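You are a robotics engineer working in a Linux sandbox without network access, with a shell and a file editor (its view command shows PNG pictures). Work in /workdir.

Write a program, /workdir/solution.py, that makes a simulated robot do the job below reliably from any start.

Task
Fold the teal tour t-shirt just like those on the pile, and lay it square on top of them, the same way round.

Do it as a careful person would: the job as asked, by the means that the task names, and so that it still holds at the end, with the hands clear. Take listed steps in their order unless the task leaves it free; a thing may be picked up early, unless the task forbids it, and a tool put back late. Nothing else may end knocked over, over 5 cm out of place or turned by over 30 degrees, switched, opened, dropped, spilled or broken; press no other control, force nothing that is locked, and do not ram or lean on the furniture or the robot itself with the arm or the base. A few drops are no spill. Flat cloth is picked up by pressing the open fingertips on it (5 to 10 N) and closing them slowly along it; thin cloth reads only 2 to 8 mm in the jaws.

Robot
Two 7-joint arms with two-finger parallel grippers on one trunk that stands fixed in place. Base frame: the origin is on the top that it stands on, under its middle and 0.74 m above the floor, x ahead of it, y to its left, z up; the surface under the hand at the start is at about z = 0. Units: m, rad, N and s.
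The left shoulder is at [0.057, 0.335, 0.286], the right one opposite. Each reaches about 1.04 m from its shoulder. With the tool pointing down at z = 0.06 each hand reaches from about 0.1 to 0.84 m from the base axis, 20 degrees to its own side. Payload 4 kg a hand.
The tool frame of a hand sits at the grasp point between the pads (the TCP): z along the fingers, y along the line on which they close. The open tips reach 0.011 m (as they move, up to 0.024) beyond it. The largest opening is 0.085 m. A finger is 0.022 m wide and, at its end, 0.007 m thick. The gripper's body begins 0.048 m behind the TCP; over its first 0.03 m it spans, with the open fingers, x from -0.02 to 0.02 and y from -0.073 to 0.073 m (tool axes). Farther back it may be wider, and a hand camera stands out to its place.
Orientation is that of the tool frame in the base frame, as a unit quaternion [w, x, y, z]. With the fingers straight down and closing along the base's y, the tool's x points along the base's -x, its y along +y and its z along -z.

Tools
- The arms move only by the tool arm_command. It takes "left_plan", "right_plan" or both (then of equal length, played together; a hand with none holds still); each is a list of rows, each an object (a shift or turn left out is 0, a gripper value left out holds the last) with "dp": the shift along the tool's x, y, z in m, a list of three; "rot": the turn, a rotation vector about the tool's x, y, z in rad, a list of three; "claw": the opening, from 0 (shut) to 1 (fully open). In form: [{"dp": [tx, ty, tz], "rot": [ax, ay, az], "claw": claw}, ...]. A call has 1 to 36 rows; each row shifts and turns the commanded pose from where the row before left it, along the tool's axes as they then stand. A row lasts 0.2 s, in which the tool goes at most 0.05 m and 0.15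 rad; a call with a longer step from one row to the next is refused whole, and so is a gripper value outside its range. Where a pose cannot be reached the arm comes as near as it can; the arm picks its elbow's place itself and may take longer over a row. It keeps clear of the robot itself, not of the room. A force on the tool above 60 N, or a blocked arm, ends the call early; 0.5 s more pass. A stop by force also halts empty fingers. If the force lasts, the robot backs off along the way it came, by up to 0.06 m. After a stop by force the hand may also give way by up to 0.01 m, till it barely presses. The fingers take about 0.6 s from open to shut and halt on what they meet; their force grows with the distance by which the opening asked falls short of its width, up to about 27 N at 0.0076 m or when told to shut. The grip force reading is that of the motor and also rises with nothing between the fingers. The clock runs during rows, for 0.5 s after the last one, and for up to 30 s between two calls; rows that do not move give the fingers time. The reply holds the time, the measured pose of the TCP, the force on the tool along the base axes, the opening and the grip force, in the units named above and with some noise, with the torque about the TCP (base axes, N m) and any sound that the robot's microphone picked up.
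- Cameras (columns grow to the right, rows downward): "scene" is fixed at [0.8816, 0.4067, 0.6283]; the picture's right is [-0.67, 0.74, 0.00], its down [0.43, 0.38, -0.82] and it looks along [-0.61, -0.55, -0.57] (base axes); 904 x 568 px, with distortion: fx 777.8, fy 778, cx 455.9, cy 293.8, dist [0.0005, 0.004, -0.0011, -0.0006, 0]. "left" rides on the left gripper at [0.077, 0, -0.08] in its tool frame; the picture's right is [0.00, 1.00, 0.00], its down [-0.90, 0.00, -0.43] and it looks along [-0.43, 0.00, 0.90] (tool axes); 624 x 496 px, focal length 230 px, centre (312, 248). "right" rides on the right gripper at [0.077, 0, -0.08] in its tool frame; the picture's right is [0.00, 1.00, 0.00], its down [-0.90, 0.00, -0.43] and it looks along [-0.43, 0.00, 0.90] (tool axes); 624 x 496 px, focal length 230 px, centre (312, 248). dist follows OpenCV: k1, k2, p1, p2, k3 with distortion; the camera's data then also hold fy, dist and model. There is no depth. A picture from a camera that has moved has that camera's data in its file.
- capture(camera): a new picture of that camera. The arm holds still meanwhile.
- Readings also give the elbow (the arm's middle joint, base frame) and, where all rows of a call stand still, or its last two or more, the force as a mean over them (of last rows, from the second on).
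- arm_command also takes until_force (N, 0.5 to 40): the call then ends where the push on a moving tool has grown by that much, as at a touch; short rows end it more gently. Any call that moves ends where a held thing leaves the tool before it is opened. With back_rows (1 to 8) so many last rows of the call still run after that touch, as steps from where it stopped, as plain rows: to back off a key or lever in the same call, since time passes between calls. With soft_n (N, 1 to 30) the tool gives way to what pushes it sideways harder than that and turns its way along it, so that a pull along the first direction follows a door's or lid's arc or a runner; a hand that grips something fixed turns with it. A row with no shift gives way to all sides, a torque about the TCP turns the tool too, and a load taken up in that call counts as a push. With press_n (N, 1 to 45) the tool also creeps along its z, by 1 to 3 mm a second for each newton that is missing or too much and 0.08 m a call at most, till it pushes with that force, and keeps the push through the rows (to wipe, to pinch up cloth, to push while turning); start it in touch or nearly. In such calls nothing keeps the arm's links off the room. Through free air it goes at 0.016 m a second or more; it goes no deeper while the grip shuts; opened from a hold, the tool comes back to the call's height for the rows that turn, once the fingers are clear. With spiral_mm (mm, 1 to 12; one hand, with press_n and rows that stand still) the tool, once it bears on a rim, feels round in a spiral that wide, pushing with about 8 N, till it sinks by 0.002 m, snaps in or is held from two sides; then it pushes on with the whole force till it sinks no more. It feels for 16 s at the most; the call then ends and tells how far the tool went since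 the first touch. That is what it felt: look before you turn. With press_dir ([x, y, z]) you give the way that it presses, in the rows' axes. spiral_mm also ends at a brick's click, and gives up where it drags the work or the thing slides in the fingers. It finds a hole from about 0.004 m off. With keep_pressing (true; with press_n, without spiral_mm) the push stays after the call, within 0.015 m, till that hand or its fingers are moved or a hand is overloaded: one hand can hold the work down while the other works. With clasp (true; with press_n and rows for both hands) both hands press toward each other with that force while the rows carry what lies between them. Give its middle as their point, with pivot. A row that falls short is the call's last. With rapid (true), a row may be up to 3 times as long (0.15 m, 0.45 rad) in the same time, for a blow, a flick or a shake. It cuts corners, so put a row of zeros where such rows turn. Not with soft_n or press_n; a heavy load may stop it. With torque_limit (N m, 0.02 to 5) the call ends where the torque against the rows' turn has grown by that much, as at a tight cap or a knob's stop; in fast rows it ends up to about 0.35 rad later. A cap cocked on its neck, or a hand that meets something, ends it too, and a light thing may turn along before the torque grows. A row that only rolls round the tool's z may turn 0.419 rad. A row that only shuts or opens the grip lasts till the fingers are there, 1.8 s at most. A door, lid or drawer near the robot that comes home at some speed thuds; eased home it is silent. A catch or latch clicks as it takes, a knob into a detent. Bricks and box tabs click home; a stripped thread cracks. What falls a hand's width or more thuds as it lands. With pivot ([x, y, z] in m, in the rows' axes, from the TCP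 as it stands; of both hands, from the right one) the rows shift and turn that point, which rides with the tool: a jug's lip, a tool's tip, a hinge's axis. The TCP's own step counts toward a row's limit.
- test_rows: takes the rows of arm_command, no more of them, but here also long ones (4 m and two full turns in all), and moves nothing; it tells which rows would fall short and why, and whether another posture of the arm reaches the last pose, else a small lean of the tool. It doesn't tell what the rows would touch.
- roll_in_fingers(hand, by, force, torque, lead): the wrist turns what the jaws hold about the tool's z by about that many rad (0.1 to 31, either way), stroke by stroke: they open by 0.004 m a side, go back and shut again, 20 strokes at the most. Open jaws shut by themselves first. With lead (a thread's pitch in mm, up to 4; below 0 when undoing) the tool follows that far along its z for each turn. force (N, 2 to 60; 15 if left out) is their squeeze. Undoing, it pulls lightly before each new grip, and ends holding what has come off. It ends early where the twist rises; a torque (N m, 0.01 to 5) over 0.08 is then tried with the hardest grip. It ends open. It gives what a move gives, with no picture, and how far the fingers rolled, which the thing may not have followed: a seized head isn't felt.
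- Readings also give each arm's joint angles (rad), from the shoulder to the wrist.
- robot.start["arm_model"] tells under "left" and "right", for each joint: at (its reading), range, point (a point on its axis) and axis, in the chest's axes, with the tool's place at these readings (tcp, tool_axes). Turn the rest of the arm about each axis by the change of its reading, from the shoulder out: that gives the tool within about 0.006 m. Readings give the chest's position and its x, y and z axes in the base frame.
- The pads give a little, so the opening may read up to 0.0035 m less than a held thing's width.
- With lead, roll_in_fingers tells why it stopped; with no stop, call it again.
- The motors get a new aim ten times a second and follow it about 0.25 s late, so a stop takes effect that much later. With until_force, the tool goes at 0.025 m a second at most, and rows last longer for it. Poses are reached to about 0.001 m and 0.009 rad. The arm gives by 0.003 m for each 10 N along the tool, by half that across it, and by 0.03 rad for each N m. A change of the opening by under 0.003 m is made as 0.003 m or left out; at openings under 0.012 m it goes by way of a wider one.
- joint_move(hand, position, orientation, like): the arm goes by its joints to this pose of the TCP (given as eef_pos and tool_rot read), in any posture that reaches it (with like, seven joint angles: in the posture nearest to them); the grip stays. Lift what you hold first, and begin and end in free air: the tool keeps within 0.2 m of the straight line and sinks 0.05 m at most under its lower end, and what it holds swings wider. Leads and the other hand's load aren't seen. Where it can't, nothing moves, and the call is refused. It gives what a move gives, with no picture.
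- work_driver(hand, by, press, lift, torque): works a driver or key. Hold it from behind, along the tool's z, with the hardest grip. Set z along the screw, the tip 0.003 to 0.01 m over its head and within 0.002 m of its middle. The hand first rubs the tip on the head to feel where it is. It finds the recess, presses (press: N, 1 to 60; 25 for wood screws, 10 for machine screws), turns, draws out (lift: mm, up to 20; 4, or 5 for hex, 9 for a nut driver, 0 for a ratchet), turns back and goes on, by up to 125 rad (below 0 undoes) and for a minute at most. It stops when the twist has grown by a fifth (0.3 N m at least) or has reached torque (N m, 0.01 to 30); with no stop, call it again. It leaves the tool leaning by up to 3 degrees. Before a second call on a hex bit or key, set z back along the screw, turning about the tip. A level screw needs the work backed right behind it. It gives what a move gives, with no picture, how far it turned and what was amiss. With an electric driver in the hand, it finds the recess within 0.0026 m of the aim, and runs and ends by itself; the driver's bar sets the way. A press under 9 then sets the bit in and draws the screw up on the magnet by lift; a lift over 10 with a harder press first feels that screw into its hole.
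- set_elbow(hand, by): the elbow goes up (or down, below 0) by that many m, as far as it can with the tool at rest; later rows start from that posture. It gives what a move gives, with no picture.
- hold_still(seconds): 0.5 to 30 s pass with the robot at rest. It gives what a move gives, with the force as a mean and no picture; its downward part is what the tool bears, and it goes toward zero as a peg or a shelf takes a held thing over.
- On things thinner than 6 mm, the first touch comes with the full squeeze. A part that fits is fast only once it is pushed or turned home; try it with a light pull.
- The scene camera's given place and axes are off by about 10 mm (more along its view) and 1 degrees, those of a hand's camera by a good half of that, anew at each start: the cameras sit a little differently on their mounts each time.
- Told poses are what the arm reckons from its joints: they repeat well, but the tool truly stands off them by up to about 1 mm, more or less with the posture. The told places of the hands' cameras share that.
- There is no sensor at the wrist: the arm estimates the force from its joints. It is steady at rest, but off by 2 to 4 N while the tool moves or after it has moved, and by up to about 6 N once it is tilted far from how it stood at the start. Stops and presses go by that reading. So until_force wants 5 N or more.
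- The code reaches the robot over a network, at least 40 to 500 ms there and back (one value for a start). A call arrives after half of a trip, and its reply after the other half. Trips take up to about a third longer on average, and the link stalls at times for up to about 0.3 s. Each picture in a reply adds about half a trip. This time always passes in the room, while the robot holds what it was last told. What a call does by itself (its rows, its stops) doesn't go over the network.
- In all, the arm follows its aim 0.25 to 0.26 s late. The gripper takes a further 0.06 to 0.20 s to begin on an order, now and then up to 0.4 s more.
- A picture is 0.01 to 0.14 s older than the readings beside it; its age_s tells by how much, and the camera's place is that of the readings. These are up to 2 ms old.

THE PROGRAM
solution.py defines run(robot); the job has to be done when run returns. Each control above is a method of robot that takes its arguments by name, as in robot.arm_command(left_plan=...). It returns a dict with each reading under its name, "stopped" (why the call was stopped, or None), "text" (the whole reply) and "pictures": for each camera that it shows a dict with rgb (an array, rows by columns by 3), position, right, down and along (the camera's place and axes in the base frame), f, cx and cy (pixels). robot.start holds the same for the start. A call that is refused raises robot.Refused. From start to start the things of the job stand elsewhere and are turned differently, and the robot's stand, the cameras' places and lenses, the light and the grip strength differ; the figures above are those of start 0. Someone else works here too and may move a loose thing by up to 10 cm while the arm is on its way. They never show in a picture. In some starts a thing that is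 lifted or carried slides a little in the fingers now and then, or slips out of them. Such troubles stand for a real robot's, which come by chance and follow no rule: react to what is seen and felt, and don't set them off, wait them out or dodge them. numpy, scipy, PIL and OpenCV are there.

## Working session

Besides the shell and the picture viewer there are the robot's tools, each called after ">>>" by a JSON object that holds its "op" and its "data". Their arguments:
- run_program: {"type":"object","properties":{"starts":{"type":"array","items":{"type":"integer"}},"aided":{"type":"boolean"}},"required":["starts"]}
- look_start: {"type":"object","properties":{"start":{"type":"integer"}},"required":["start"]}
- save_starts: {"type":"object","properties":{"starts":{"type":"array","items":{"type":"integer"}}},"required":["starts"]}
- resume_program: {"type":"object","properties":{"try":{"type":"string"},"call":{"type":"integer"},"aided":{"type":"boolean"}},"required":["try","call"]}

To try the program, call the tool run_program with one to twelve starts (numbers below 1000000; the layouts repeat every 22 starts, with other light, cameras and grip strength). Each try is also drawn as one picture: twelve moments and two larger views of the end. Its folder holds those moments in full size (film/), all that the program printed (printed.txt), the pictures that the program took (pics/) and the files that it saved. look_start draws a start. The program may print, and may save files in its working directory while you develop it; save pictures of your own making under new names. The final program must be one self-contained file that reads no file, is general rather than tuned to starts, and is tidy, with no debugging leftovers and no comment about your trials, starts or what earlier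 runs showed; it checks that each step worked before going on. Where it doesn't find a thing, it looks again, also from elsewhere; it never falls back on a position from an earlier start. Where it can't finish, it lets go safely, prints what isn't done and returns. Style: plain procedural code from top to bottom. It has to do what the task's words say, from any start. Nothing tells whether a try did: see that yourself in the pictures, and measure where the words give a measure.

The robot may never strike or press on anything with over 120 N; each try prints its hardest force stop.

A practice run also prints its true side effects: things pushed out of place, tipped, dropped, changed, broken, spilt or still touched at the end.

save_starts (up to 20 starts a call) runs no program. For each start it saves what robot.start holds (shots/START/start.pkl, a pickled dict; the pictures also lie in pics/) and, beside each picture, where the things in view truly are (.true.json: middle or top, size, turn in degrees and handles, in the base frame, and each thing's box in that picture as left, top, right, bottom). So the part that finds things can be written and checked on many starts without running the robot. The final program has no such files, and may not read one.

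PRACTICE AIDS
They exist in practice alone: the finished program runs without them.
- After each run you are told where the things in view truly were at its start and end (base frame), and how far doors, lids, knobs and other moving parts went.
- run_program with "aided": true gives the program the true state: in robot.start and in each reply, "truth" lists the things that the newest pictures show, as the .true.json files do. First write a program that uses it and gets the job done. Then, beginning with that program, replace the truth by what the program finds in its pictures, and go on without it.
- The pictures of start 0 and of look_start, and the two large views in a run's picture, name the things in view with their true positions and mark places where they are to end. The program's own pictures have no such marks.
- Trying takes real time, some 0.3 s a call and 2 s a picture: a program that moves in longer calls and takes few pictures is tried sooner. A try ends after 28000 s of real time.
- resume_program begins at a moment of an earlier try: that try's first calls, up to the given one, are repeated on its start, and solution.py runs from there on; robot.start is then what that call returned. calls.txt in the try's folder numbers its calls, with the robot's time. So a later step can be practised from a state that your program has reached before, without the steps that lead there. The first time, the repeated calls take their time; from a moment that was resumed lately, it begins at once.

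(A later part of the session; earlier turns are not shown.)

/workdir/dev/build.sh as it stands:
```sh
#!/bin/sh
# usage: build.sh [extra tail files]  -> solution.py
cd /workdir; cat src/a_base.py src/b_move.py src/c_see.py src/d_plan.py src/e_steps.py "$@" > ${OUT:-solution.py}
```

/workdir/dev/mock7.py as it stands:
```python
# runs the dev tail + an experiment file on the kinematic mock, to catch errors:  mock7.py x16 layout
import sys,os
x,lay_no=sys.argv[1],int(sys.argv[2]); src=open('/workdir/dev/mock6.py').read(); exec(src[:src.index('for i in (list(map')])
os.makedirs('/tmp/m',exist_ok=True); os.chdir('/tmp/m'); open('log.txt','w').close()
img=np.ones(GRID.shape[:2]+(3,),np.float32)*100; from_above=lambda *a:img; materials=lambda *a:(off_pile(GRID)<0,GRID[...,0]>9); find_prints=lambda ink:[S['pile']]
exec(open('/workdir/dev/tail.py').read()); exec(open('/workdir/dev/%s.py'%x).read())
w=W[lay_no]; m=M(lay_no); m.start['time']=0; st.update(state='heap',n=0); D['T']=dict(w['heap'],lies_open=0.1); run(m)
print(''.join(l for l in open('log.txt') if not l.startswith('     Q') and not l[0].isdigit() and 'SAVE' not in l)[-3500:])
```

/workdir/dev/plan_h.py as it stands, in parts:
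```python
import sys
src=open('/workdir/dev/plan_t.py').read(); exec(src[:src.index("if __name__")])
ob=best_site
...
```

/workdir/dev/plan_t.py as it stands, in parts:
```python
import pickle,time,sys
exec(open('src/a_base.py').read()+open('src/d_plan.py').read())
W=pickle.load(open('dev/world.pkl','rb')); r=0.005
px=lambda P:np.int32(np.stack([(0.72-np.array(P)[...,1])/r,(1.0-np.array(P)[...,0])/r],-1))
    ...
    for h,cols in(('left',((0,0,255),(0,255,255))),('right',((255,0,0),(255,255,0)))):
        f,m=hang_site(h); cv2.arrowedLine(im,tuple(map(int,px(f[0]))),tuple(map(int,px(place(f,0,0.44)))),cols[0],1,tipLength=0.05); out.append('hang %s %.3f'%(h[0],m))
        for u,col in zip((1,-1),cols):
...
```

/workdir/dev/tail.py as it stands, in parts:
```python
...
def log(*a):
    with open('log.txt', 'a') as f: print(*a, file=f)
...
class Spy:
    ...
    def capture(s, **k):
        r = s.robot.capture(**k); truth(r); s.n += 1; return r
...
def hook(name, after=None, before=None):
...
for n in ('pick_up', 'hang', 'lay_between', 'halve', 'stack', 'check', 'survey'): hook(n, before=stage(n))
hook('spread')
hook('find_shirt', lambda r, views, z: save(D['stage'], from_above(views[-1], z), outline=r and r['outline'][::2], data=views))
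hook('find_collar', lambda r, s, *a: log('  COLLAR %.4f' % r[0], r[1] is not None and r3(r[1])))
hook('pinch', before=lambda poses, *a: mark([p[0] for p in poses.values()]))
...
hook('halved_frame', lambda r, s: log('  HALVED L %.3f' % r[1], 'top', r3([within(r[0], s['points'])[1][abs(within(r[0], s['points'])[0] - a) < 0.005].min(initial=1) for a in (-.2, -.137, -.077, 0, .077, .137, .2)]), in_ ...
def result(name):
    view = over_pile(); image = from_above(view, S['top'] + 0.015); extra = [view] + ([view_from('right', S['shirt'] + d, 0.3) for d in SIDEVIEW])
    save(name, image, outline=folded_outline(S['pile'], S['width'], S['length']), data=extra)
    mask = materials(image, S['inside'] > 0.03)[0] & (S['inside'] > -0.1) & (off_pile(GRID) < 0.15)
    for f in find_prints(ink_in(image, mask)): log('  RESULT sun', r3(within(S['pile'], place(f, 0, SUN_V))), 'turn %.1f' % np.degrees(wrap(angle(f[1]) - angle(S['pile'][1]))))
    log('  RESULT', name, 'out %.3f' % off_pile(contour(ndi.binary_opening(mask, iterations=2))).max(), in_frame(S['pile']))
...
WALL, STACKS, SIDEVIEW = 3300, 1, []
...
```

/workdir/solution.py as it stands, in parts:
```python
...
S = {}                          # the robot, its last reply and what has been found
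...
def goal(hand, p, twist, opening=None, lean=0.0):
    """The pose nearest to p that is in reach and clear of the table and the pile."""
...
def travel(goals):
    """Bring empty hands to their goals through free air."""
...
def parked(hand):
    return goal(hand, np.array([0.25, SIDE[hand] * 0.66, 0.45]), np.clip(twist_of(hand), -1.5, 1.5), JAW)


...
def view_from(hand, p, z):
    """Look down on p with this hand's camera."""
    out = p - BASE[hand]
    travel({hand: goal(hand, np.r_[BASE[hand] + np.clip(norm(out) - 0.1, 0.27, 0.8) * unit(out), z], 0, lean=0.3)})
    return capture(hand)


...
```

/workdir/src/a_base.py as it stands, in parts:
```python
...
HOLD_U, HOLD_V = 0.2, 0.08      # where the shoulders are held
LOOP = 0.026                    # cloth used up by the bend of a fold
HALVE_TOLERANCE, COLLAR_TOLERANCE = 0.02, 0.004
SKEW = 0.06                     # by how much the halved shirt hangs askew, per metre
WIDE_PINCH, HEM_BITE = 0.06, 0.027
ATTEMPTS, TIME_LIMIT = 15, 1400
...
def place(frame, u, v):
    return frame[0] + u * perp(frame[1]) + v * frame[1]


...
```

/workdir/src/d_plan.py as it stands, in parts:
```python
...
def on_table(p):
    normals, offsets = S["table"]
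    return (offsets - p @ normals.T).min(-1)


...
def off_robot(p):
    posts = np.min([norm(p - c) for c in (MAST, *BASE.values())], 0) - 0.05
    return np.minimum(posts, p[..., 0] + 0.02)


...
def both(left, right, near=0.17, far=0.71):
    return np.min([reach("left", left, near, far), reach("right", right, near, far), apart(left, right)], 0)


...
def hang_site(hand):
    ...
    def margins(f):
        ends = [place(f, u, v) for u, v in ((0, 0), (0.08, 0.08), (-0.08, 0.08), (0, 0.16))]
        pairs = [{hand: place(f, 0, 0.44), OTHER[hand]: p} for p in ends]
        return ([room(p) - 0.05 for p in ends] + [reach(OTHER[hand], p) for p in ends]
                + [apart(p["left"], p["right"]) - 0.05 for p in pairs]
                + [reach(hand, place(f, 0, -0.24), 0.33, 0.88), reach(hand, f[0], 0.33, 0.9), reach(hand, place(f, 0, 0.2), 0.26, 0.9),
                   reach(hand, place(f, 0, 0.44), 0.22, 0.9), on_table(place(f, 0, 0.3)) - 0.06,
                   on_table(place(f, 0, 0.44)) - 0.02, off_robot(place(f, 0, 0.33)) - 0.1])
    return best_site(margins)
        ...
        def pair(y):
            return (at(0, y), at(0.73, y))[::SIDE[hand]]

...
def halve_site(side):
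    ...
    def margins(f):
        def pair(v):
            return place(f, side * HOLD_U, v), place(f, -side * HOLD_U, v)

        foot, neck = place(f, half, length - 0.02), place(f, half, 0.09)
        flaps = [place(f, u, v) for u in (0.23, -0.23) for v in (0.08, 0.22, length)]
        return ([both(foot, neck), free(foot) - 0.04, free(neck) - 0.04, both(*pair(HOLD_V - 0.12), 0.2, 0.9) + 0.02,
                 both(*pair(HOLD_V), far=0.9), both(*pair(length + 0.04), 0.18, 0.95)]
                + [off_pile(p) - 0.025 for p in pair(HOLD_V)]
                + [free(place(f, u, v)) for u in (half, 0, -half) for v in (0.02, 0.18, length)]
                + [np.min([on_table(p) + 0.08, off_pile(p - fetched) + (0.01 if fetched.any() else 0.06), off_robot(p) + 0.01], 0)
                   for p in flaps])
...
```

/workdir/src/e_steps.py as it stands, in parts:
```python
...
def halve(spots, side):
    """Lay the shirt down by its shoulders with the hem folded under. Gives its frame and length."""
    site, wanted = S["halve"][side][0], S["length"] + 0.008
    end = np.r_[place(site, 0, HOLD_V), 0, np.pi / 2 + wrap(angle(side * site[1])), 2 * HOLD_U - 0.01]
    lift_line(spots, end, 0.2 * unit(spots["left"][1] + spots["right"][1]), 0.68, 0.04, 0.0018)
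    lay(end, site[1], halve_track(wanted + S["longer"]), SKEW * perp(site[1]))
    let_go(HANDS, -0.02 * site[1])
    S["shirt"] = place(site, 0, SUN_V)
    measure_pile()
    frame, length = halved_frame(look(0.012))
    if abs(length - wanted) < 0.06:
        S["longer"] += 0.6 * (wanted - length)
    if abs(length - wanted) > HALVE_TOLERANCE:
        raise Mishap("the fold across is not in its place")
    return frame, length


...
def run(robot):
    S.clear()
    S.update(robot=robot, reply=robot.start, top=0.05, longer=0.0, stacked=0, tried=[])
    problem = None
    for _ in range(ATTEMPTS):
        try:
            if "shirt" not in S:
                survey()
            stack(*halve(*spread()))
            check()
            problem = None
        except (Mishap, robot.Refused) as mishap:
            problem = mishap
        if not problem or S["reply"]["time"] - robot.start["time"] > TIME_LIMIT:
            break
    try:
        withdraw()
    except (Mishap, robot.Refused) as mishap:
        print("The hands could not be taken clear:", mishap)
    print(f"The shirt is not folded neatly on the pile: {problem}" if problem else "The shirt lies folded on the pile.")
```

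```bash
cd /workdir && for f in $(grep -l 'left the tool' runs/01*/log.txt); do echo "## $f"; grep -v '^     Q' $f | grep -B3 -m1 'left the tool' | cut -c1-250; done
```

```text
## runs/013_start21/log.txt
     T [[0.443, -0.055, 0.001], [0.448, -0.01, 0.001], [0.392, -0.181, 0.046], [0.347, -0.175, 0.033]] [0.454, -0.175, 0.325] 0.11 0.349
drop/7 wall 455 t 86.2  | l [0.449, -0.028, 0.004] F[-2, 0, 6] g0.0087 | r [0.3, -0.621, 0.452] F[1, 0, -1] g0.0600
     T [[0.443, -0.055, 0.001], [0.448, -0.01, 0.001], [0.395, -0.197, 0.026], [0.335, -0.176, 0.015]] [0.476, -0.133, 0.086] 0.14 0.132
raise/18 wall 474 t 87.7 stopped in row 4 (left hand): the held thing left the tool; the comman | l [0.449, -0.027, 0.252] F[0, -2, 1] g0.0000 | r [0.3, -0.62, 0.453] F[1, 0, -1] g0.0600
## runs/013_start43/log.txt
     T [[0.382, 0.073, 0.002], [0.682, 0.324, 0.012], [0.343, -0.029, 0.01], [0.544, -0.426, 0.011]] [0.526, -0.35, 0.008] 0.53 0.032
hoist/9 wall 931 t 166.1  | l [0.682, 0.311, 0.5] F[-2, -3, 2] g0.0044 | r [0.552, -0.41, 0.498] F[3, 1, 0] g0.0044
     T [[0.656, 0.046, 0.168], [0.677, 0.326, 0.511], [0.619, -0.059, 0.151], [0.543, -0.425, 0.505]] [0.562, -0.32, 0.427] 0.17 0.53
stretch/5 wall 965 t 169.2 stopped in row 4 (right hand): the held thing left the tool; the comma | l [0.692, 0.371, 0.501] F[0, -4, 1] g0.0044 | r [0.541, -0.469, 0.498] F[1, 2, 2] g0.0000
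## runs/013_start65/log.txt
     T [[0.427, 0.081, 0.002], [0.445, 0.067, 0.197], [0.451, -0.056, 0.001], [0.469, -0.289, 0.156]] [0.375, -0.215, 0.03] 0.2 0.233
hoist/9 wall 711 t 117.1  | l [0.431, 0.198, 0.499] F[0, -2, -3] g0.0043 | r [0.521, -0.416, 0.5] F[0, 0, 0] g0.0073
     T [[0.469, 0.004, 0.114], [0.426, 0.206, 0.495], [0.442, -0.034, 0.084], [0.498, -0.425, 0.446]] [0.491, -0.355, 0.279] 0.16 0.531
stretch/6 wall 754 t 121.3 stopped in row 6 (right hand): the held thing left the tool; the comma | l [0.417, 0.289, 0.5] F[0, -2, -2] g0.0043 | r [0.533, -0.506, 0.499] F[0, 0, 1] g0.0059
## runs/014_start109/log.txt
     T [[0.423, 0.042, 0.001], [0.426, 0.048, 0.001], [0.386, -0.119, 0.045], [0.33, -0.252, 0.02]] [0.424, -0.172, 0.238] 0.13 0.343
park/7 wall 655 t 83.3  | l [0.428, 0.029, 0.003] F[0, -2, 5] g0.0081 | r [0.301, -0.601, 0.451] F[0, 0, -2] g0.0608
     T [[0.424, 0.042, 0.001], [0.426, 0.049, 0.001], [0.386, -0.13, 0.032], [0.326, -0.252, 0.001]] [0.442, -0.146, 0.024] 0.15 0.098
raise/18 wall 711 t 85.2 stopped in row 6 (left hand): the held thing left the tool; the comman | l [0.43, 0.029, 0.397] F[1, 0, -1] g0.0000 | r [0.301, -0.601, 0.451] F[0, 0, -2] g0.0608
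## runs/014_start131/log.txt
     T [[0.482, 0.166, 0.002], [0.45, 0.101, 0.19], [0.42, -0.017, 0.001], [0.526, -0.292, 0.114]] [0.399, -0.233, 0.002] 0.23 0.213
hoist/9 wall 1036 t 113.5  | l [0.431, 0.21, 0.5] F[1, 0, -1] g0.0030 | r [0.527, -0.401, 0.499] F[-1, 0, 0] g0.0049
     T [[0.492, 0.031, 0.124], [0.431, 0.23, 0.489], [0.465, -0.038, 0.049], [0.557, -0.423, 0.417]] [0.511, -0.347, 0.251] 0.2 0.515
stretch/6 wall 1092 t 117.9 stopped in row 6 (right hand): the held thing left the tool; the comma | l [0.415, 0.305, 0.501] F[1, 1, -1] g0.0030 | r [0.542, -0.496, 0.499] F[-1, 2, 2] g0.0000
## runs/014_start21/log.txt
     T [[0.334, 0.048, 0.002], [0.647, 0.348, 0.002], [0.378, -0.03, 0.016], [0.462, -0.398, 0.008]] [0.567, -0.334, 0.006] 0.55 0.035
park/7 wall 1262 t 151.3  | l [0.299, 0.599, 0.449] F[1, -1, 0] g0.0600 | r [0.397, -0.016, 0.004] F[1, -1, 8] g0.0076
     T [[0.334, 0.048, 0.002], [0.647, 0.348, 0.002], [0.378, -0.029, 0.016], [0.462, -0.398, 0.008]] [0.567, -0.333, 0.006] 0.55 0.035
raise/18 wall 1322 t 154.5 stopped in row 11 (right hand): the held thing left the tool; the comm | l [0.299, 0.599, 0.449] F[1, -1, 0] g0.0600 | r [0.418, 0.095, 0.677] F[1, -1, 0] g0.0000
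## runs/014_start263/log.txt
     T [[0.391, 0.039, 0.015], [0.668, 0.346, 0.013], [0.277, 0.115, 0.007], [0.722, -0.373, 0.009]] [0.4, -0.211, 0.002] 0.59 0.03
hoist/10 wall 1207 t 149.0  | l [0.799, 0.261, 0.597] F[-3, -4, -2] g0.0048 | r [0.447, -0.145, 0.598] F[0, 0, 0] g0.0026
     T [[0.834, 0.172, 0.196], [0.783, 0.251, 0.594], [0.469, -0.051, 0.459], [0.513, -0.151, 0.072]] [0.42, -0.206, 0.435] 0.14 0.616
stretch/3 wall 1241 t 151.7 stopped in row 3 (left hand): the held thing left the tool; the comman | l [0.832, 0.298, 0.596] F[-2, -2, 1] g0.0000 | r [0.414, -0.183, 0.598] F[0, 0, 0] g0.0026
## runs/015_start57/log.txt
  END WIDTH 0.108
== hang
42 hang<spread /6 w556 t 115.7  | l [0.322, -0.192, 0.003] F[-4, 0, 6] g0.0072 | r [0.3, -0.619, 0.45] F[1, 0, 0] g0.0853
43 hang<spread /19 w627 t 119.6 stopped in row 13 (left hand): the held thing left the tool; the commanded pose is now the measured one | l [0.316, -0.244, 0.806] F[1, -1, 2] g0.0000 | r [0.3, -0.619, 0.45] F[1, 2, 0] g0.0853
## runs/016_start285/log.txt
30 pinch<take /2 w82 t 78.5  | l [0.52, -0.333, 0.067] F[0, 1, 0] g0.0451 | r [0.3, -0.62, 0.45] F[0, 0, -1] g0.0853
31 pinch<take /16 w119 t 82.4  | l [0.521, -0.335, 0.009] F[2, 2, 5] g0.0084 | r [0.3, -0.62, 0.45] F[0, 0, -1] g0.0853
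== hang
32 hang<spread /19 w168 t 84.4 stopped in row 7 (left hand): the held thing left the tool; the commanded pose is now the measured one | l [0.521, -0.334, 0.423] F[-1, 0, 1] g0.0000 | r [0.3, -0.62, 0.45] F[0, 0, -1] g0.0853
## runs/016_start66/log.txt
38 pinch<take /16 w405 t 99.4  | l [0.378, 0.258, 0.341] F[0, -2, 2] g0.0027 | r [0.217, -0.016, 0.002] F[-2, 0, 3] g0.0080
== hang
39 hang<spread /6 w450 t 101.7  | l [0.297, 0.619, 0.451] F[0, -2, -1] g0.0851 | r [0.217, -0.016, 0.002] F[-2, 0, 2] g0.0080
40 hang<spread /19 w504 t 104.8 stopped in row 8 (right hand): the held thing left the tool; the commanded pose is now the measured one | l [0.298, 0.619, 0.451] F[1, -2, 0] g0.0851 | r [0.248, 0.009, 0.506] F[-2, 1, -2] g0.0000
## runs/018_start88/log.txt
62 travel<pinch l w1324 t 185.2  | l [0.548, 0.043, 0.138] F[1, 0, -1] g0.0851 | r [0.233, -0.178, 0.14] F[0, 1, 0] g0.0848
63 pinch<lift_line /2 w1327 t 186.9  | l [0.547, 0.044, 0.063] F[0, 0, -1] g0.0396 | r [0.233, -0.178, 0.064] F[2, 1, 0] g0.0403
64 pinch<lift_line /16 w1384 t 190.9  | l [0.548, 0.042, 0.004] F[0, -1, 3] g0.0072 | r [0.234, -0.177, 0.003] F[1, 1, 6] g0.0059
65 glide<lift_line /16 w1491 t 194.7 stopped in row 12 (left hand): the held thing left the tool; the commanded pose is now the measured one | l [0.648, -0.099, 0.58] F[1, 0, -1] g0.0000 | r [0.332, -0.318, 0.58] F[0, 1, 0] g0.0000
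## runs/018_start95/log.txt
38 pinch<take /16 w570 t 98.3  | l [0.354, 0.281, 0.343] F[-2, 0, 0] g0.0064 | r [0.337, 0.085, 0.003] F[0, 0, 7] g0.0064
== hang
39 hang<spread /7 w632 t 100.7  | l [0.248, 0.66, 0.451] F[0, -2, -3] g0.0853 | r [0.337, 0.085, 0.003] F[0, -1, 7] g0.0064
40 hang<spread /19 w740 t 104.2 stopped in row 12 (right hand): the held thing left the tool; the commanded pose is now the measured one | l [0.249, 0.659, 0.451] F[0, -2, -2] g0.0853 | r [0.408, 0.191, 0.719] F[-4, 1, 2] g0.0000
## runs/019_start103/log.txt
48 slide_pile<withdraw /9 w316 t 383.1  | l [0.25, 0.66, 0.45] F[-1, -1, 0] g0.0851 | r [0.399, -0.374, 0.0] F[-1, -1, 0] g0.0851
   PILE [0.627, -0.571, 0.049] 141.0
49 slide_pile<withdraw /18 w339 t 387.2  | l [0.25, 0.66, 0.45] F[-1, -1, 0] g0.0851 | r [0.518, -0.478, 0.004] F[-7, 4, 11] g0.0866
50 slide_pile<withdraw /7 w341 t 388.2 stopped in row 3 (right hand): the held thing left the tool; the commanded pose is now the measured one | l [0.25, 0.66, 0.45] F[-1, 0, 0] g0.0851 | r [0.497, -0.463, 0.035] F[0, 0, 1] g0.0851
```

```bash
cd /workdir && python3 - <<'EOF'
def sub(f,a,b):
    s=open(f).read(); assert s.count(a)==1,(f,a,s.count(a)); open(f,'w').write(s.replace(a,b))
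sub('src/d_plan.py','''on_table(place(f, 0, 0.44)) - 0.02, off_robot(place(f, 0, 0.33)) - 0.1])''','''on_table(place(f, 0, 0.44)) - 0.02, on_table(place(f, 0, -0.24)) - 0.02, off_robot(place(f, 0, 0.33)) - 0.1])''')
sub('src/d_plan.py','''both(*pair(HOLD_V), far=0.9), both(*pair(length + 0.04), 0.18, 0.95)]''','''both(*pair(HOLD_V), far=0.9), both(*pair(0.24), far=0.95), both(*pair(length + 0.04), 0.18, 0.95)]''')
sub('src/a_base.py','HALVE_TOLERANCE, COLLAR_TOLERANCE = 0.02, 0.004','HALVE_TOLERANCE, COLLAR_TOLERANCE = 0.014, 0.004')
sub('src/a_base.py','WIDE_PINCH, HEM_BITE = 0.06, 0.027','WIDE_PINCH, HEM_BITE = 0.06, 0.025')
sub('src/e_steps.py','S["length"] + 0.008\n','S["length"] + 0.003\n')
sub('src/e_steps.py','longer=0.0, stacked','longer=0.01, stacked')
s=open('dev/plan_t.py').read()
s=s.replace("tuple(map(int,px(f[0]))),","tuple(map(int,px(place(f,0,-0.24)))),").replace("out.append('hang %s","cv2.circle(im,tuple(map(int,px(f[0]))),4,cols[0],1); out.append('hang %s")
open('dev/plan_t.py','w').write(s)
EOF
python3 dev/plan_t.py
```

```text
0 | half +1 0.026 74 | half -1 0.037 136 | hang l 0.068 | l+1 0.064 | l-1 0.043 | hang r 0.069 | r+1 0.017 | r-1 0.045 | t 2.0
1 | half +1 0.028 59 | half -1 0.043 136 | hang l 0.070 | l+1 0.067 | l-1 0.042 | hang r 0.069 | r+1 0.017 | r-1 0.044 | t 1.9
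2 | half +1 -0.030 32 | half -1 -0.036 130 | hang l 0.001 | l+1 -0.000 | l-1 -0.003 | hang r 0.023 | r+1 -0.033 | r-1 -0.002 | t 1.6
3 | half +1 0.020 82 | half -1 0.027 177 | hang l 0.059 | l+1 0.013 | l-1 0.009 | hang r 0.056 | r+1 0.054 | r-1 0.016 | t 1.9
4 | half +1 0.043 62 | half -1 0.053 143 | hang l 0.076 | l+1 0.085 | l-1 0.049 | hang r 0.075 | r+1 0.037 | r-1 0.062 | t 1.9
5 | half +1 -0.015 -12 | half -1 -0.011 134 | hang l 0.002 | l+1 0.003 | l-1 0.024 | hang r 0.012 | r+1 -0.013 | r-1 0.000 | t 1.4
6 | half +1 0.046 77 | half -1 0.035 170 | hang l 0.078 | l+1 0.039 | l-1 0.035 | hang r 0.077 | r+1 0.083 | r-1 0.051 | t 1.9
7 | half +1 0.010 74 | half -1 0.022 132 | hang l 0.059 | l+1 0.055 | l-1 0.053 | hang r 0.061 | r+1 0.005 | r-1 0.042 | t 1.9
8 | half +1 -0.030 32 | half -1 -0.022 160 | hang l 0.021 | l+1 -0.001 | l-1 -0.009 | hang r 0.035 | r+1 -0.030 | r-1 -0.006 | t 1.5
9 | half +1 0.022 77 | half -1 0.027 177 | hang l 0.065 | l+1 0.014 | l-1 0.009 | hang r 0.062 | r+1 0.055 | r-1 0.016 | t 1.7
10 | half +1 0.011 40 | half -1 0.016 134 | hang l 0.059 | l+1 0.054 | l-1 0.025 | hang r 0.064 | r+1 0.016 | r-1 0.021 | t 1.7
11 | half +1 -0.034 -15 | half -1 -0.008 -173 | hang l 0.026 | l+1 0.015 | l-1 -0.002 | hang r 0.023 | r+1 0.003 | r-1 0.008 | t 1.6
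12 | half +1 0.046 77 | half -1 0.035 170 | hang l 0.074 | l+1 0.038 | l-1 0.032 | hang r 0.072 | r+1 0.079 | r-1 0.044 | t 1.8
13 | half +1 -0.008 22 | half -1 0.008 160 | hang l 0.045 | l+1 0.024 | l-1 0.018 | hang r 0.050 | r+1 -0.021 | r-1 0.011 | t 1.5
14 | half +1 -0.044 0 | half -1 -0.050 -172 | hang l -0.014 | l+1 -0.026 | l-1 -0.016 | hang r 0.005 | r+1 -0.046 | r-1 -0.022 | t 1.3
15 | half +1 -0.034 45 | half -1 -0.011 133 | hang l 0.002 | l+1 0.021 | l-1 0.042 | hang r 0.012 | r+1 -0.006 | r-1 -0.004 | t 1.3
16 | half +1 0.006 29 | half -1 0.017 135 | hang l 0.056 | l+1 0.047 | l-1 0.033 | hang r 0.060 | r+1 -0.005 | r-1 0.029 | t 1.5
17 | half +1 -0.011 50 | half -1 0.015 146 | hang l 0.035 | l+1 0.018 | l-1 0.047 | hang r 0.040 | r+1 -0.010 | r-1 0.028 | t 1.4
18 | half +1 0.033 44 | half -1 0.045 137 | hang l 0.070 | l+1 0.068 | l-1 0.035 | hang r 0.069 | r+1 0.017 | r-1 0.048 | t 1.6
19 | half +1 0.045 77 | half -1 0.035 170 | hang l 0.073 | l+1 0.040 | l-1 0.021 | hang r 0.071 | r+1 0.081 | r-1 0.039 | t 1.6
20 | half +1 -0.012 -7 | half -1 0.010 147 | hang l 0.035 | l+1 0.046 | l-1 0.072 | hang r 0.040 | r+1 0.003 | r-1 0.030 | t 1.4
21 | half +1 0.069 70 | half -1 0.056 145 | hang l 0.070 | l+1 0.088 | l-1 0.099 | hang r 0.076 | r+1 0.031 | r-1 0.067 | t 1.6
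```

View /workdir/pics/s.png

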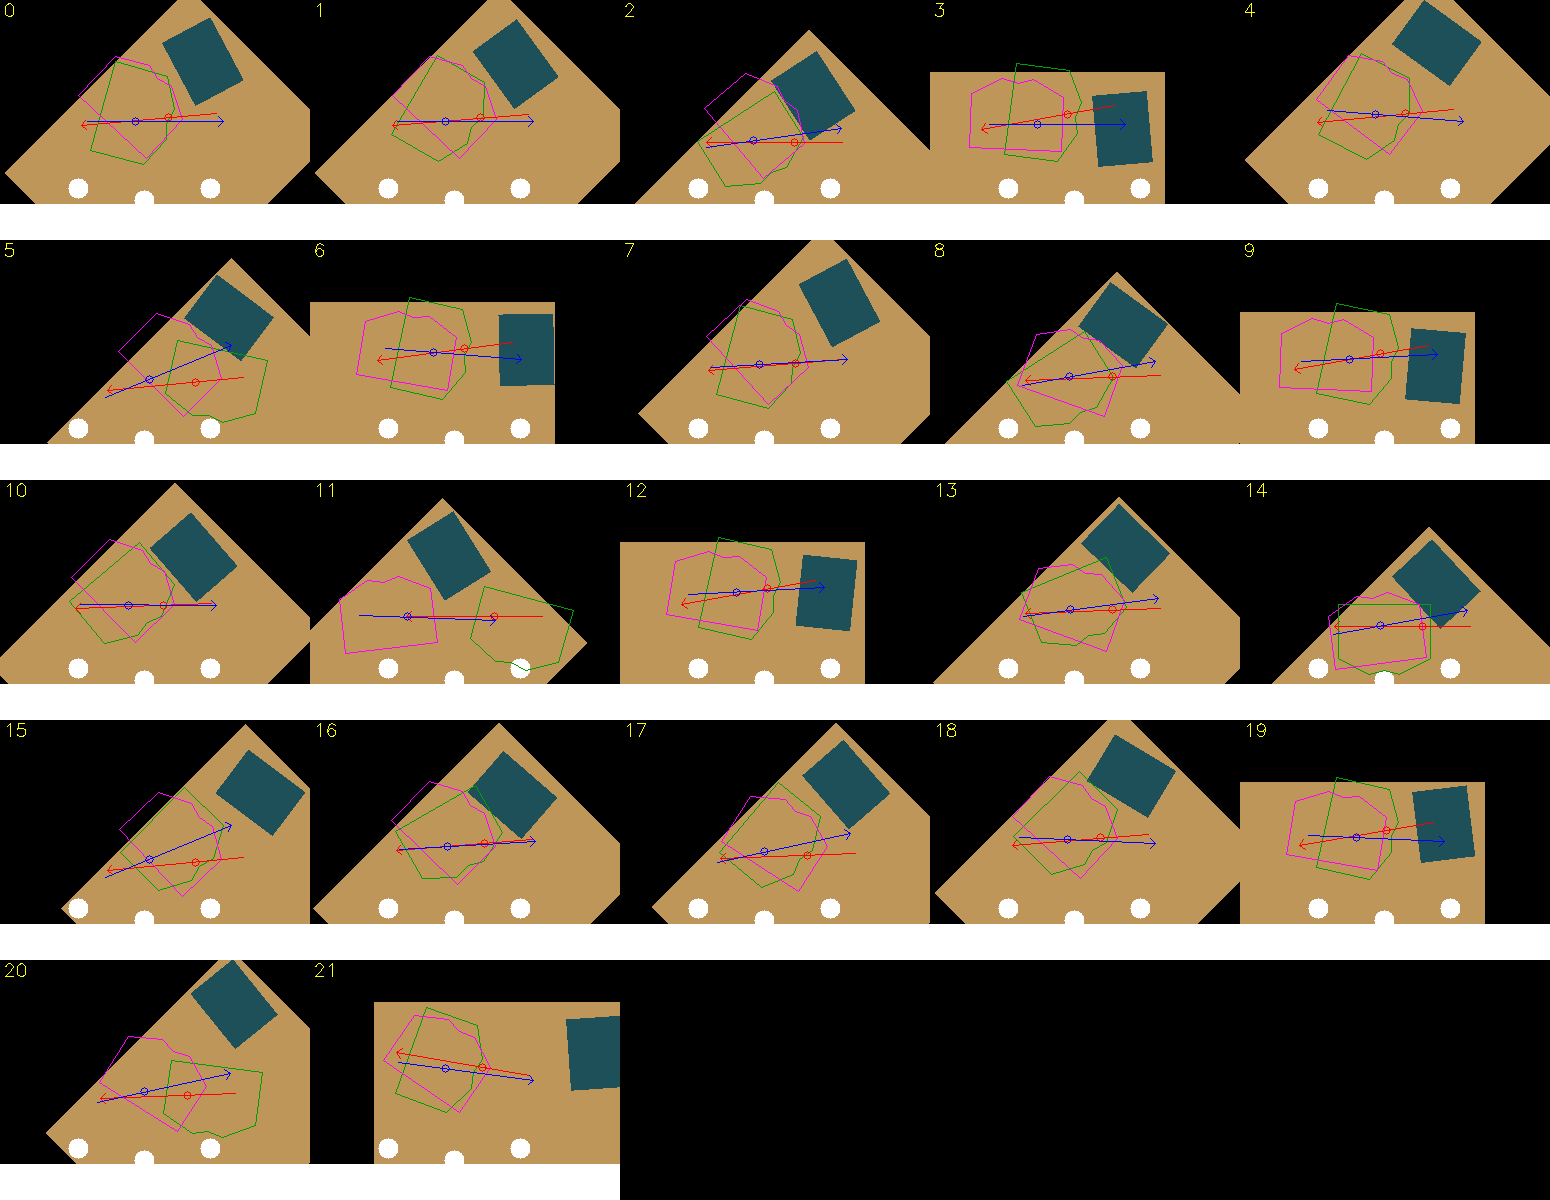

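```bash
cd /workdir && python3 - <<'EOF'
s=open('dev/tail.py').read()
s=s.replace("extra = [view] + ([view_from('right', S['shirt'] + d, 0.3) for d in SIDEVIEW])","extra = [view] + side_view()")
s=s.replace("def result(name):","""def side_view():
    if not SIDEVIEW: return []
    travel({'right': parked('right')}); travel({'left': goal('left', np.r_[place(S['pile'], 0.25, 0.18), 0.11], 0, lean=1.25)}); return [capture('left')]
def result(name):""")
s=s.replace("hook('spread')\n","hook('spread')\nhook('check', lambda r: log('  CHECK passed'))\n")
open('dev/tail.py','w').write(s)
open('dev/x20.py','w').write('WALL, SIDEVIEW = 5600, 1\n')
EOF
python3 dev/mock7.py x20 2 | tail -25 | cut -c1-200; dev/build.sh dev/tail.py dev/x20.py; python3 -c "import ast;ast.parse(open('/workdir/solution.py').read())"
```

```text
   lay left 1
   halve side 1 t 160
   clipped by 0.031 halve
   !!!!  {'left': array([0.054, 0.07 ])} gap 0.45 low 0.18 post 0.26
        in move<travel<over_pile<check [[0.39, -0.03, 0.21], [0.25, -0.66, 0.47]] 
The shirt lies folded on the pile.
   PILE [0.524, -0.243, 0.049] 123.0
== survey
  PILEFIT [0.526, -0.242] 123.0 [0.273, 0.357, 0.055] margins [0.002, 0.023, -0.0, -0.004, -0.033, -0.002, -0.03, -0.036]
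== pick_up
== hang
== hang
== lay_between
  LINE left 1 [[0.482, -0.248], [-0.991, 0.134]] held ['h1 0.04', 'u0 0.52']
  COLLAR 0.0004 [0.198, 0.025, -0.88, 0.466, 0.476, 0.991]
  SPREAD side 1
== halve
  PILEFIT [0.526, -0.242] 123.0 [0.273, 0.357, 0.055] margins [0.002, 0.023, -0.0, -0.004, -0.033, -0.002, -0.03, -0.036]
  HALVED L 0.350 top [0.061, 0.028, -0.001, 0.02, -0.001, 0.028, 0.059] corners [[-0.098, 0.019], [0.057, 0.099], [-0.148, 0.212], [0.034, 0.27]] hem [[-0.094, 0.02], [-0.034, 0.145]] sleeves [[-0.161
== stack
  RESULT sun [0.0, 0.172] turn 0.0
  RESULT stacked out -0.000 corners [[0.234, 0.156], [0.286, -0.036], [0.44, 0.046], [0.414, 0.216]] hem [[0.29, -0.035], [0.348, 0.09]] sleeves [[0.221, 0.077], [0.357, -0.001]] neck [[0.409, 0.22]] 
== check
  CHECK passed
```

```bash
cd /workdir && sed -i "s/    if not SIDEVIEW: return \[\]/    if not SIDEVIEW or norm(place(S['pile'], 0.25, 0.18) - BASE['left']) < 0.62: return []/" dev/tail.py && python3 dev/mock7.py x20 1 | tail -22 | cut -c1-160; dev/build.sh dev/tail.py dev/x20.py; python3 -c "import ast;ast.parse(open('/workdir/solution.py').read())"
```

```text
   halve side 1 t 157
   clipped by 0.047 stack
The shirt lies folded on the pile.
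   PILE [0.681, -0.306, 0.049] 126.0
== survey
  PILEFIT [0.684, -0.304] 126.0 [0.273, 0.357, 0.055] margins [0.07, 0.069, 0.067, 0.042, 0.017, 0.044, 0.028, 0.043]
== pick_up
== hang
== hang
== lay_between
  LINE left 1 [[0.62, -0.318], [-0.964, 0.266]] held ['u1 0.06', 'u0 0.54']
  COLLAR 0.0005 [0.377, -0.008, -1.02, 0.472, 0.488, 0.993]
  SPREAD side 1
== halve
  PILEFIT [0.684, -0.304] 126.0 [0.273, 0.357, 0.055] margins [0.07, 0.069, 0.067, 0.042, 0.017, 0.044, 0.028, 0.043]
  HALVED L 0.350 top [0.06, 0.03, 0.001, 0.02, 0.0, 0.028, 0.061] corners [[-0.159, 0.133], [0.026, 0.06], [-0.099, 0.314], [0.058, 0.222]] hem [[-0.038, 0.187]
== stack
  RESULT sun [-0.0, 0.172] turn 0.0
  RESULT stacked out -0.000 corners [[0.404, 0.068], [0.265, 0.21], [0.393, 0.352], [0.498, 0.203]] hem [[0.397, 0.21], [0.407, 0.071]] sleeves [[0.292, 0.135],
== check
  CHECK passed
```

>>> {"op": "run_program", "data": {"starts": [110,111,112,115,118,121,123,124,125,127,128,130], "aided": true}}

```text
start 110: the program ran to its end; ended at 477 s after 149 calls; force stops 0; side effects: none; picture: runs/020_start110/film.png
truly, at the start (base frame, m): teal tour t-shirt middle [0.553, -0.042, 0.041], its own corners (two of the hem, then the upper outer ends) [[0.442, -0.131, 0.002], [0.538, -0.032, 0.001], [0.57, -0.156, 0.003], [0.449, -0.057, 0.001]], the middle of its top edge [0.637, 0.07, 0.009], 13% lying open; folded tour t-shirt middle [0.694, -0.292, 0.049], turned 118.0 degrees; folded tour t-shirt middle [0.686, -0.293, 0.029], turned 119.0 degrees; folded tour t-shirt middle [0.687, -0.302, 0.009], turned 116.0 degrees
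truly, at the end (base frame, m): teal tour t-shirt middle [0.701, -0.284, 0.072], its own corners (two of the hem, then the upper outer ends) [[0.612, -0.39, 0.06], [0.583, -0.33, 0.06], [0.665, -0.372, 0.072], [0.656, -0.303, 0.06]], the middle of its top edge [0.538, -0.363, 0.061], 29% lying open
The shirt is not folded neatly on the pile: the shirt does not lie square on the pile

start 111: the program ran to its end; ended at 391 s after 125 calls; force stops 0; side effects: none; picture: runs/020_start111/film.png
truly, at the start (base frame, m): teal tour t-shirt middle [0.488, 0.022, 0.041], its own corners (two of the hem, then the upper outer ends) [[0.358, -0.038, 0.002], [0.476, 0.036, 0.001], [0.477, -0.093, 0.003], [0.384, 0.033, 0.001]], the middle of its top edge [0.597, 0.11, 0.009], 13% lying open; folded tour t-shirt middle [0.681, -0.306, 0.049], turned 126.0 degrees; folded tour t-shirt middle [0.666, -0.302, 0.029], turned 127.0 degrees; folded tour t-shirt middle [0.668, -0.312, 0.009], turned 124.0 degrees
truly, at the end (base frame, m): teal tour t-shirt middle [0.69, -0.296, 0.072], its own corners (two of the hem, then the upper outer ends) [[0.609, -0.357, 0.061], [0.547, -0.309, 0.072], [0.669, -0.377, 0.08], [0.648, -0.333, 0.066]], the middle of its top edge [0.545, -0.397, 0.061], 28% lying open
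The shirt lies folded on the pile.

start 112: the program ran to its end; ended at 395 s after 132 calls; force stops 0; side effects: none; picture: runs/020_start112/film.png
truly, at the start (base frame, m): teal tour t-shirt middle [0.279, -0.004, 0.041], its own corners (two of the hem, then the upper outer ends) [[0.189, -0.115, 0.002], [0.262, 0.002, 0.001], [0.32, -0.112, 0.003], [0.181, -0.041, 0.001]], the middle of its top edge [0.338, 0.123, 0.009], 13% lying open; folded tour t-shirt middle [0.524, -0.243, 0.049], turned 123.0 degrees; folded tour t-shirt middle [0.51, -0.241, 0.029], turned 124.0 degrees; folded tour t-shirt middle [0.512, -0.25, 0.009], turned 122.0 degrees
truly, at the end (base frame, m): teal tour t-shirt middle [0.539, -0.23, 0.071], its own corners (two of the hem, then the upper outer ends) [[0.477, -0.364, 0.065], [0.455, -0.269, 0.08], [0.51, -0.304, 0.076], [0.498, -0.266, 0.062]], the middle of its top edge [0.382, -0.33, 0.061], 30% lying open
The shirt lies folded on the pile.

start 115: the program ran to its end; ended at 1090 s after 376 calls; force stops 0; side effects: none; picture: runs/020_start115/film.png
truly, at the start (base frame, m): teal tour t-shirt middle [0.402, -0.264, 0.041], its own corners (two of the hem, then the upper outer ends) [[0.271, -0.32, 0.002], [0.39, -0.25, 0.001], [0.387, -0.378, 0.003], [0.298, -0.25, 0.001]], the middle of its top edge [0.513, -0.179, 0.009], 13% lying open; folded tour t-shirt middle [0.613, -0.423, 0.049], turned 143.0 degrees; folded tour t-shirt middle [0.607, -0.429, 0.029], turned 144.0 degrees; folded tour t-shirt middle [0.61, -0.439, 0.009], turned 141.0 degrees
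truly, at the end (base frame, m): teal tour t-shirt middle [0.624, -0.406, 0.074], its own corners (two of the hem, then the upper outer ends) [[0.531, -0.45, 0.063], [0.474, -0.45, 0.068], [0.628, -0.463, 0.07], [0.578, -0.46, 0.06]], the middle of its top edge [0.525, -0.558, 0.061], 28% lying open
The shirt is not folded neatly on the pile: the shirt does not lie square on the pile

start 118: the program ran to its end; ended at 547 s after 185 calls; force stops 0; side effects: none; picture: runs/020_start118/film.png
truly, at the start (base frame, m): teal tour t-shirt middle [0.291, 0.044, 0.041], its own corners (two of the hem, then the upper outer ends) [[0.151, 0.017, 0.002], [0.282, 0.06, 0.001], [0.252, -0.065, 0.003], [0.192, 0.08, 0.001]], the middle of its top edge [0.418, 0.103, 0.009], 13% lying open; folded tour t-shirt middle [0.576, -0.244, 0.049], turned 144.0 degrees; folded tour t-shirt middle [0.569, -0.249, 0.029], turned 145.0 degrees; folded tour t-shirt middle [0.573, -0.26, 0.009], turned 142.0 degrees
truly, at the end (base frame, m): teal tour t-shirt middle [0.589, -0.227, 0.072], its own corners (two of the hem, then the upper outer ends) [[0.614, -0.388, 0.065], [0.56, -0.32, 0.072], [0.599, -0.338, 0.07], [0.574, -0.27, 0.06]], the middle of its top edge [0.49, -0.361, 0.063], 28% lying open
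The shirt is not folded neatly on the pile: the shirt does not lie square on the pile

start 121: the program ran to its end; ended at 1174 s after 376 calls; force stops 0; side effects: w tee is still touched; picture: runs/020_start121/film.png
truly, at the start (base frame, m): teal tour t-shirt middle [0.366, 0.321, 0.041], its own corners (two of the hem, then the upper outer ends) [[0.249, 0.24, 0.002], [0.352, 0.333, 0.001], [0.375, 0.206, 0.003], [0.261, 0.315, 0.001]], the middle of its top edge [0.459, 0.427, 0.009], 13% lying open; folded tour t-shirt middle [0.622, 0.027, 0.049], turned 122.0 degrees; folded tour t-shirt middle [0.61, 0.03, 0.029], turned 124.0 degrees; folded tour t-shirt middle [0.611, 0.02, 0.009], turned 121.0 degrees
truly, at the end (base frame, m): teal tour t-shirt middle [0.562, 0.142, 0.435], its own corners (two of the hem, then the upper outer ends) [[0.633, -0.09, 0.081], [0.613, 0.338, 0.084], [0.479, 0.384, 0.547], [0.517, -0.047, 0.546]], the middle of its top edge [0.492, 0.152, 0.659], 14% lying open
   S["reply"] = S["robot"].arm_command(**{h + "_plan": plans[h][i:i + 36] for h in hands}, **options)
                 ~~~~~~~~~~~~~~~~~~~~~~^^^^^^^^^^^^^^^^^^^^^^^^^^^^^^^^^^^^^^^^^^^^^^^^^^^^^^^^^^^^^^^
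  File "solution.py", line 1120, in arm_command
    if time.time() - D['t0'] > WALL: raise TimeoutError('wall')
                                     ^^^^^^^^^^^^^^^^^^^^^^^^^^
TimeoutError: wall

start 123: the program ran to its end; ended at 649 s after 229 calls; force stops 0; side effects: none; picture: runs/020_start123/film.png
truly, at the start (base frame, m): teal tour t-shirt middle [0.347, 0.022, 0.041], its own corners (two of the hem, then the upper outer ends) [[0.223, -0.048, 0.002], [0.334, 0.035, 0.001], [0.345, -0.093, 0.003], [0.242, 0.025, 0.001]], the middle of its top edge [0.448, 0.119, 0.009], 13% lying open; folded tour t-shirt middle [0.66, -0.256, 0.049], turned 136.0 degrees; folded tour t-shirt middle [0.651, -0.261, 0.029], turned 137.0 degrees; folded tour t-shirt middle [0.649, -0.267, 0.009], turned 135.0 degrees
truly, at the end (base frame, m): teal tour t-shirt middle [0.675, -0.242, 0.071], its own corners (two of the hem, then the upper outer ends) [[0.617, -0.369, 0.067], [0.565, -0.319, 0.06], [0.666, -0.313, 0.08], [0.654, -0.279, 0.065]], the middle of its top edge [0.554, -0.381, 0.06], 28% lying open
The shirt lies folded on the pile.

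start 124: the program ran to its end; ended at 791 s after 246 calls; force stops 0; side effects: none; picture: runs/020_start124/film.png
truly, at the start (base frame, m): teal tour t-shirt middle [0.288, -0.004, 0.041], its own corners (two of the hem, then the upper outer ends) [[0.146, -0.022, 0.002], [0.28, 0.012, 0.001], [0.242, -0.11, 0.003], [0.191, 0.038, 0.001]], the middle of its top edge [0.418, 0.047, 0.009], 13% lying open; folded tour t-shirt middle [0.482, -0.259, 0.049], turned 133.0 degrees; folded tour t-shirt middle [0.469, -0.262, 0.029], turned 134.0 degrees; folded tour t-shirt middle [0.468, -0.268, 0.009], turned 132.0 degrees
truly, at the end (base frame, m): teal tour t-shirt middle [0.502, -0.257, 0.071], its own corners (two of the hem, then the upper outer ends) [[0.451, -0.377, 0.067], [0.369, -0.319, 0.064], [0.469, -0.331, 0.073], [0.47, -0.269, 0.06]], the middle of its top edge [0.365, -0.369, 0.06], 30% lying open
The shirt is not folded neatly on the pile: cloth sticks out of the folded shirt

start 125: the program ran to its end; ended at 794 s after 234 calls; force stops 0; side effects: none; picture: runs/020_start125/film.png
truly, at the start (base frame, m): teal tour t-shirt middle [0.519, -0.311, 0.041], its own corners (two of the hem, then the upper outer ends) [[0.395, -0.382, 0.002], [0.505, -0.298, 0.001], [0.518, -0.426, 0.003], [0.414, -0.309, 0.001]], the middle of its top edge [0.62, -0.214, 0.009], 13% lying open; folded tour t-shirt middle [0.638, -0.58, 0.049], turned 143.0 degrees; folded tour t-shirt middle [0.633, -0.587, 0.029], turned 144.0 degrees; folded tour t-shirt middle [0.635, -0.597, 0.009], turned 141.0 degrees
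truly, at the end (base frame, m): teal tour t-shirt middle [0.636, -0.56, 0.073], its own corners (two of the hem, then the upper outer ends) [[0.551, -0.635, 0.06], [0.512, -0.623, 0.06], [0.643, -0.599, 0.085], [0.62, -0.622, 0.06]], the middle of its top edge [0.543, -0.707, 0.061], 28% lying open
The shirt is not folded neatly on the pile: the shirt does not lie square on the pile

start 127: the program ran to its end; ended at 1150 s after 378 calls; force stops 0; side effects: w tee is still touched; picture: runs/020_start127/film.png
truly, at the start (base frame, m): teal tour t-shirt middle [0.5, -0.163, 0.041], its own corners (two of the hem, then the upper outer ends) [[0.367, -0.215, 0.002], [0.489, -0.148, 0.001], [0.482, -0.277, 0.003], [0.396, -0.145, 0.001]], the middle of its top edge [0.614, -0.082, 0.009], 13% lying open
truly, at the end (base frame, m): teal tour t-shirt middle [0.281, -0.229, 0.015], its own corners (two of the hem, then the upper outer ends) [[0.438, -0.33, 0.021], [0.074, -0.615, 0.081], [0.495, -0.39, 0.001], [0.156, 0.132, 0.068]], the middle of its top edge [0.456, -0.042, 0.002], 58% lying open
   S["reply"] = S["robot"].arm_command(**{h + "_plan": plans[h][i:i + 36] for h in hands}, **options)
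                 ~~~~~~~~~~~~~~~~~~~~~~^^^^^^^^^^^^^^^^^^^^^^^^^^^^^^^^^^^^^^^^^^^^^^^^^^^^^^^^^^^^^^^
  File "solution.py", line 1120, in arm_command
    if time.time() - D['t0'] > WALL: raise TimeoutError('wall')
                                     ^^^^^^^^^^^^^^^^^^^^^^^^^^
TimeoutError: wall

start 128: the program ran to its end; ended at 739 s after 312 calls; force stops 0; side effects: w tee on the floor; picture: runs/020_start128/film.png
truly, at the start (base frame, m): teal tour t-shirt middle [0.504, -0.046, 0.041], its own corners (two of the hem, then the upper outer ends) [[0.377, -0.112, 0.002], [0.491, -0.033, 0.001], [0.498, -0.161, 0.003], [0.399, -0.04, 0.001]], the middle of its top edge [0.608, 0.048, 0.009], 13% lying open; folded tour t-shirt middle [0.722, -0.285, 0.049], turned 149.0 degrees; folded tour t-shirt middle [0.712, -0.287, 0.029], turned 150.0 degrees; folded tour t-shirt middle [0.716, -0.297, 0.009], turned 147.0 degrees
truly, at the end (base frame, m): teal tour t-shirt middle [0.592, 0.386, -0.713], its own corners (two of the hem, then the upper outer ends) [[0.849, 0.597, -0.733], [0.626, 0.51, -0.734], [0.4, 0.376, -0.711], [0.638, 0.213, -0.734]], the middle of its top edge [0.492, 0.28, -0.733], 26% lying open
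The shirt is not folded neatly on the pile: the fingers caught too little cloth

start 130: the program ran to its end; ended at 517 s after 159 calls; force stops 0; side effects: none; picture: runs/020_start130/film.png
truly, at the start (base frame, m): teal tour t-shirt middle [0.522, -0.247, 0.041], its own corners (two of the hem, then the upper outer ends) [[0.419, -0.345, 0.002], [0.506, -0.238, 0.001], [0.549, -0.359, 0.003], [0.42, -0.27, 0.001]], the middle of its top edge [0.597, -0.128, 0.009], 13% lying open; folded tour t-shirt middle [0.781, -0.448, 0.049], turned 129.0 degrees; folded tour t-shirt middle [0.766, -0.447, 0.029], turned 130.0 degrees; folded tour t-shirt middle [0.764, -0.452, 0.009], turned 127.0 degrees
truly, at the end (base frame, m): teal tour t-shirt middle [0.792, -0.416, 0.071], its own corners (two of the hem, then the upper outer ends) [[0.728, -0.556, 0.067], [0.695, -0.471, 0.065], [0.752, -0.503, 0.067], [0.761, -0.421, 0.06]], the middle of its top edge [0.654, -0.535, 0.061], 29% lying open
The shirt lies folded on the pile.
```

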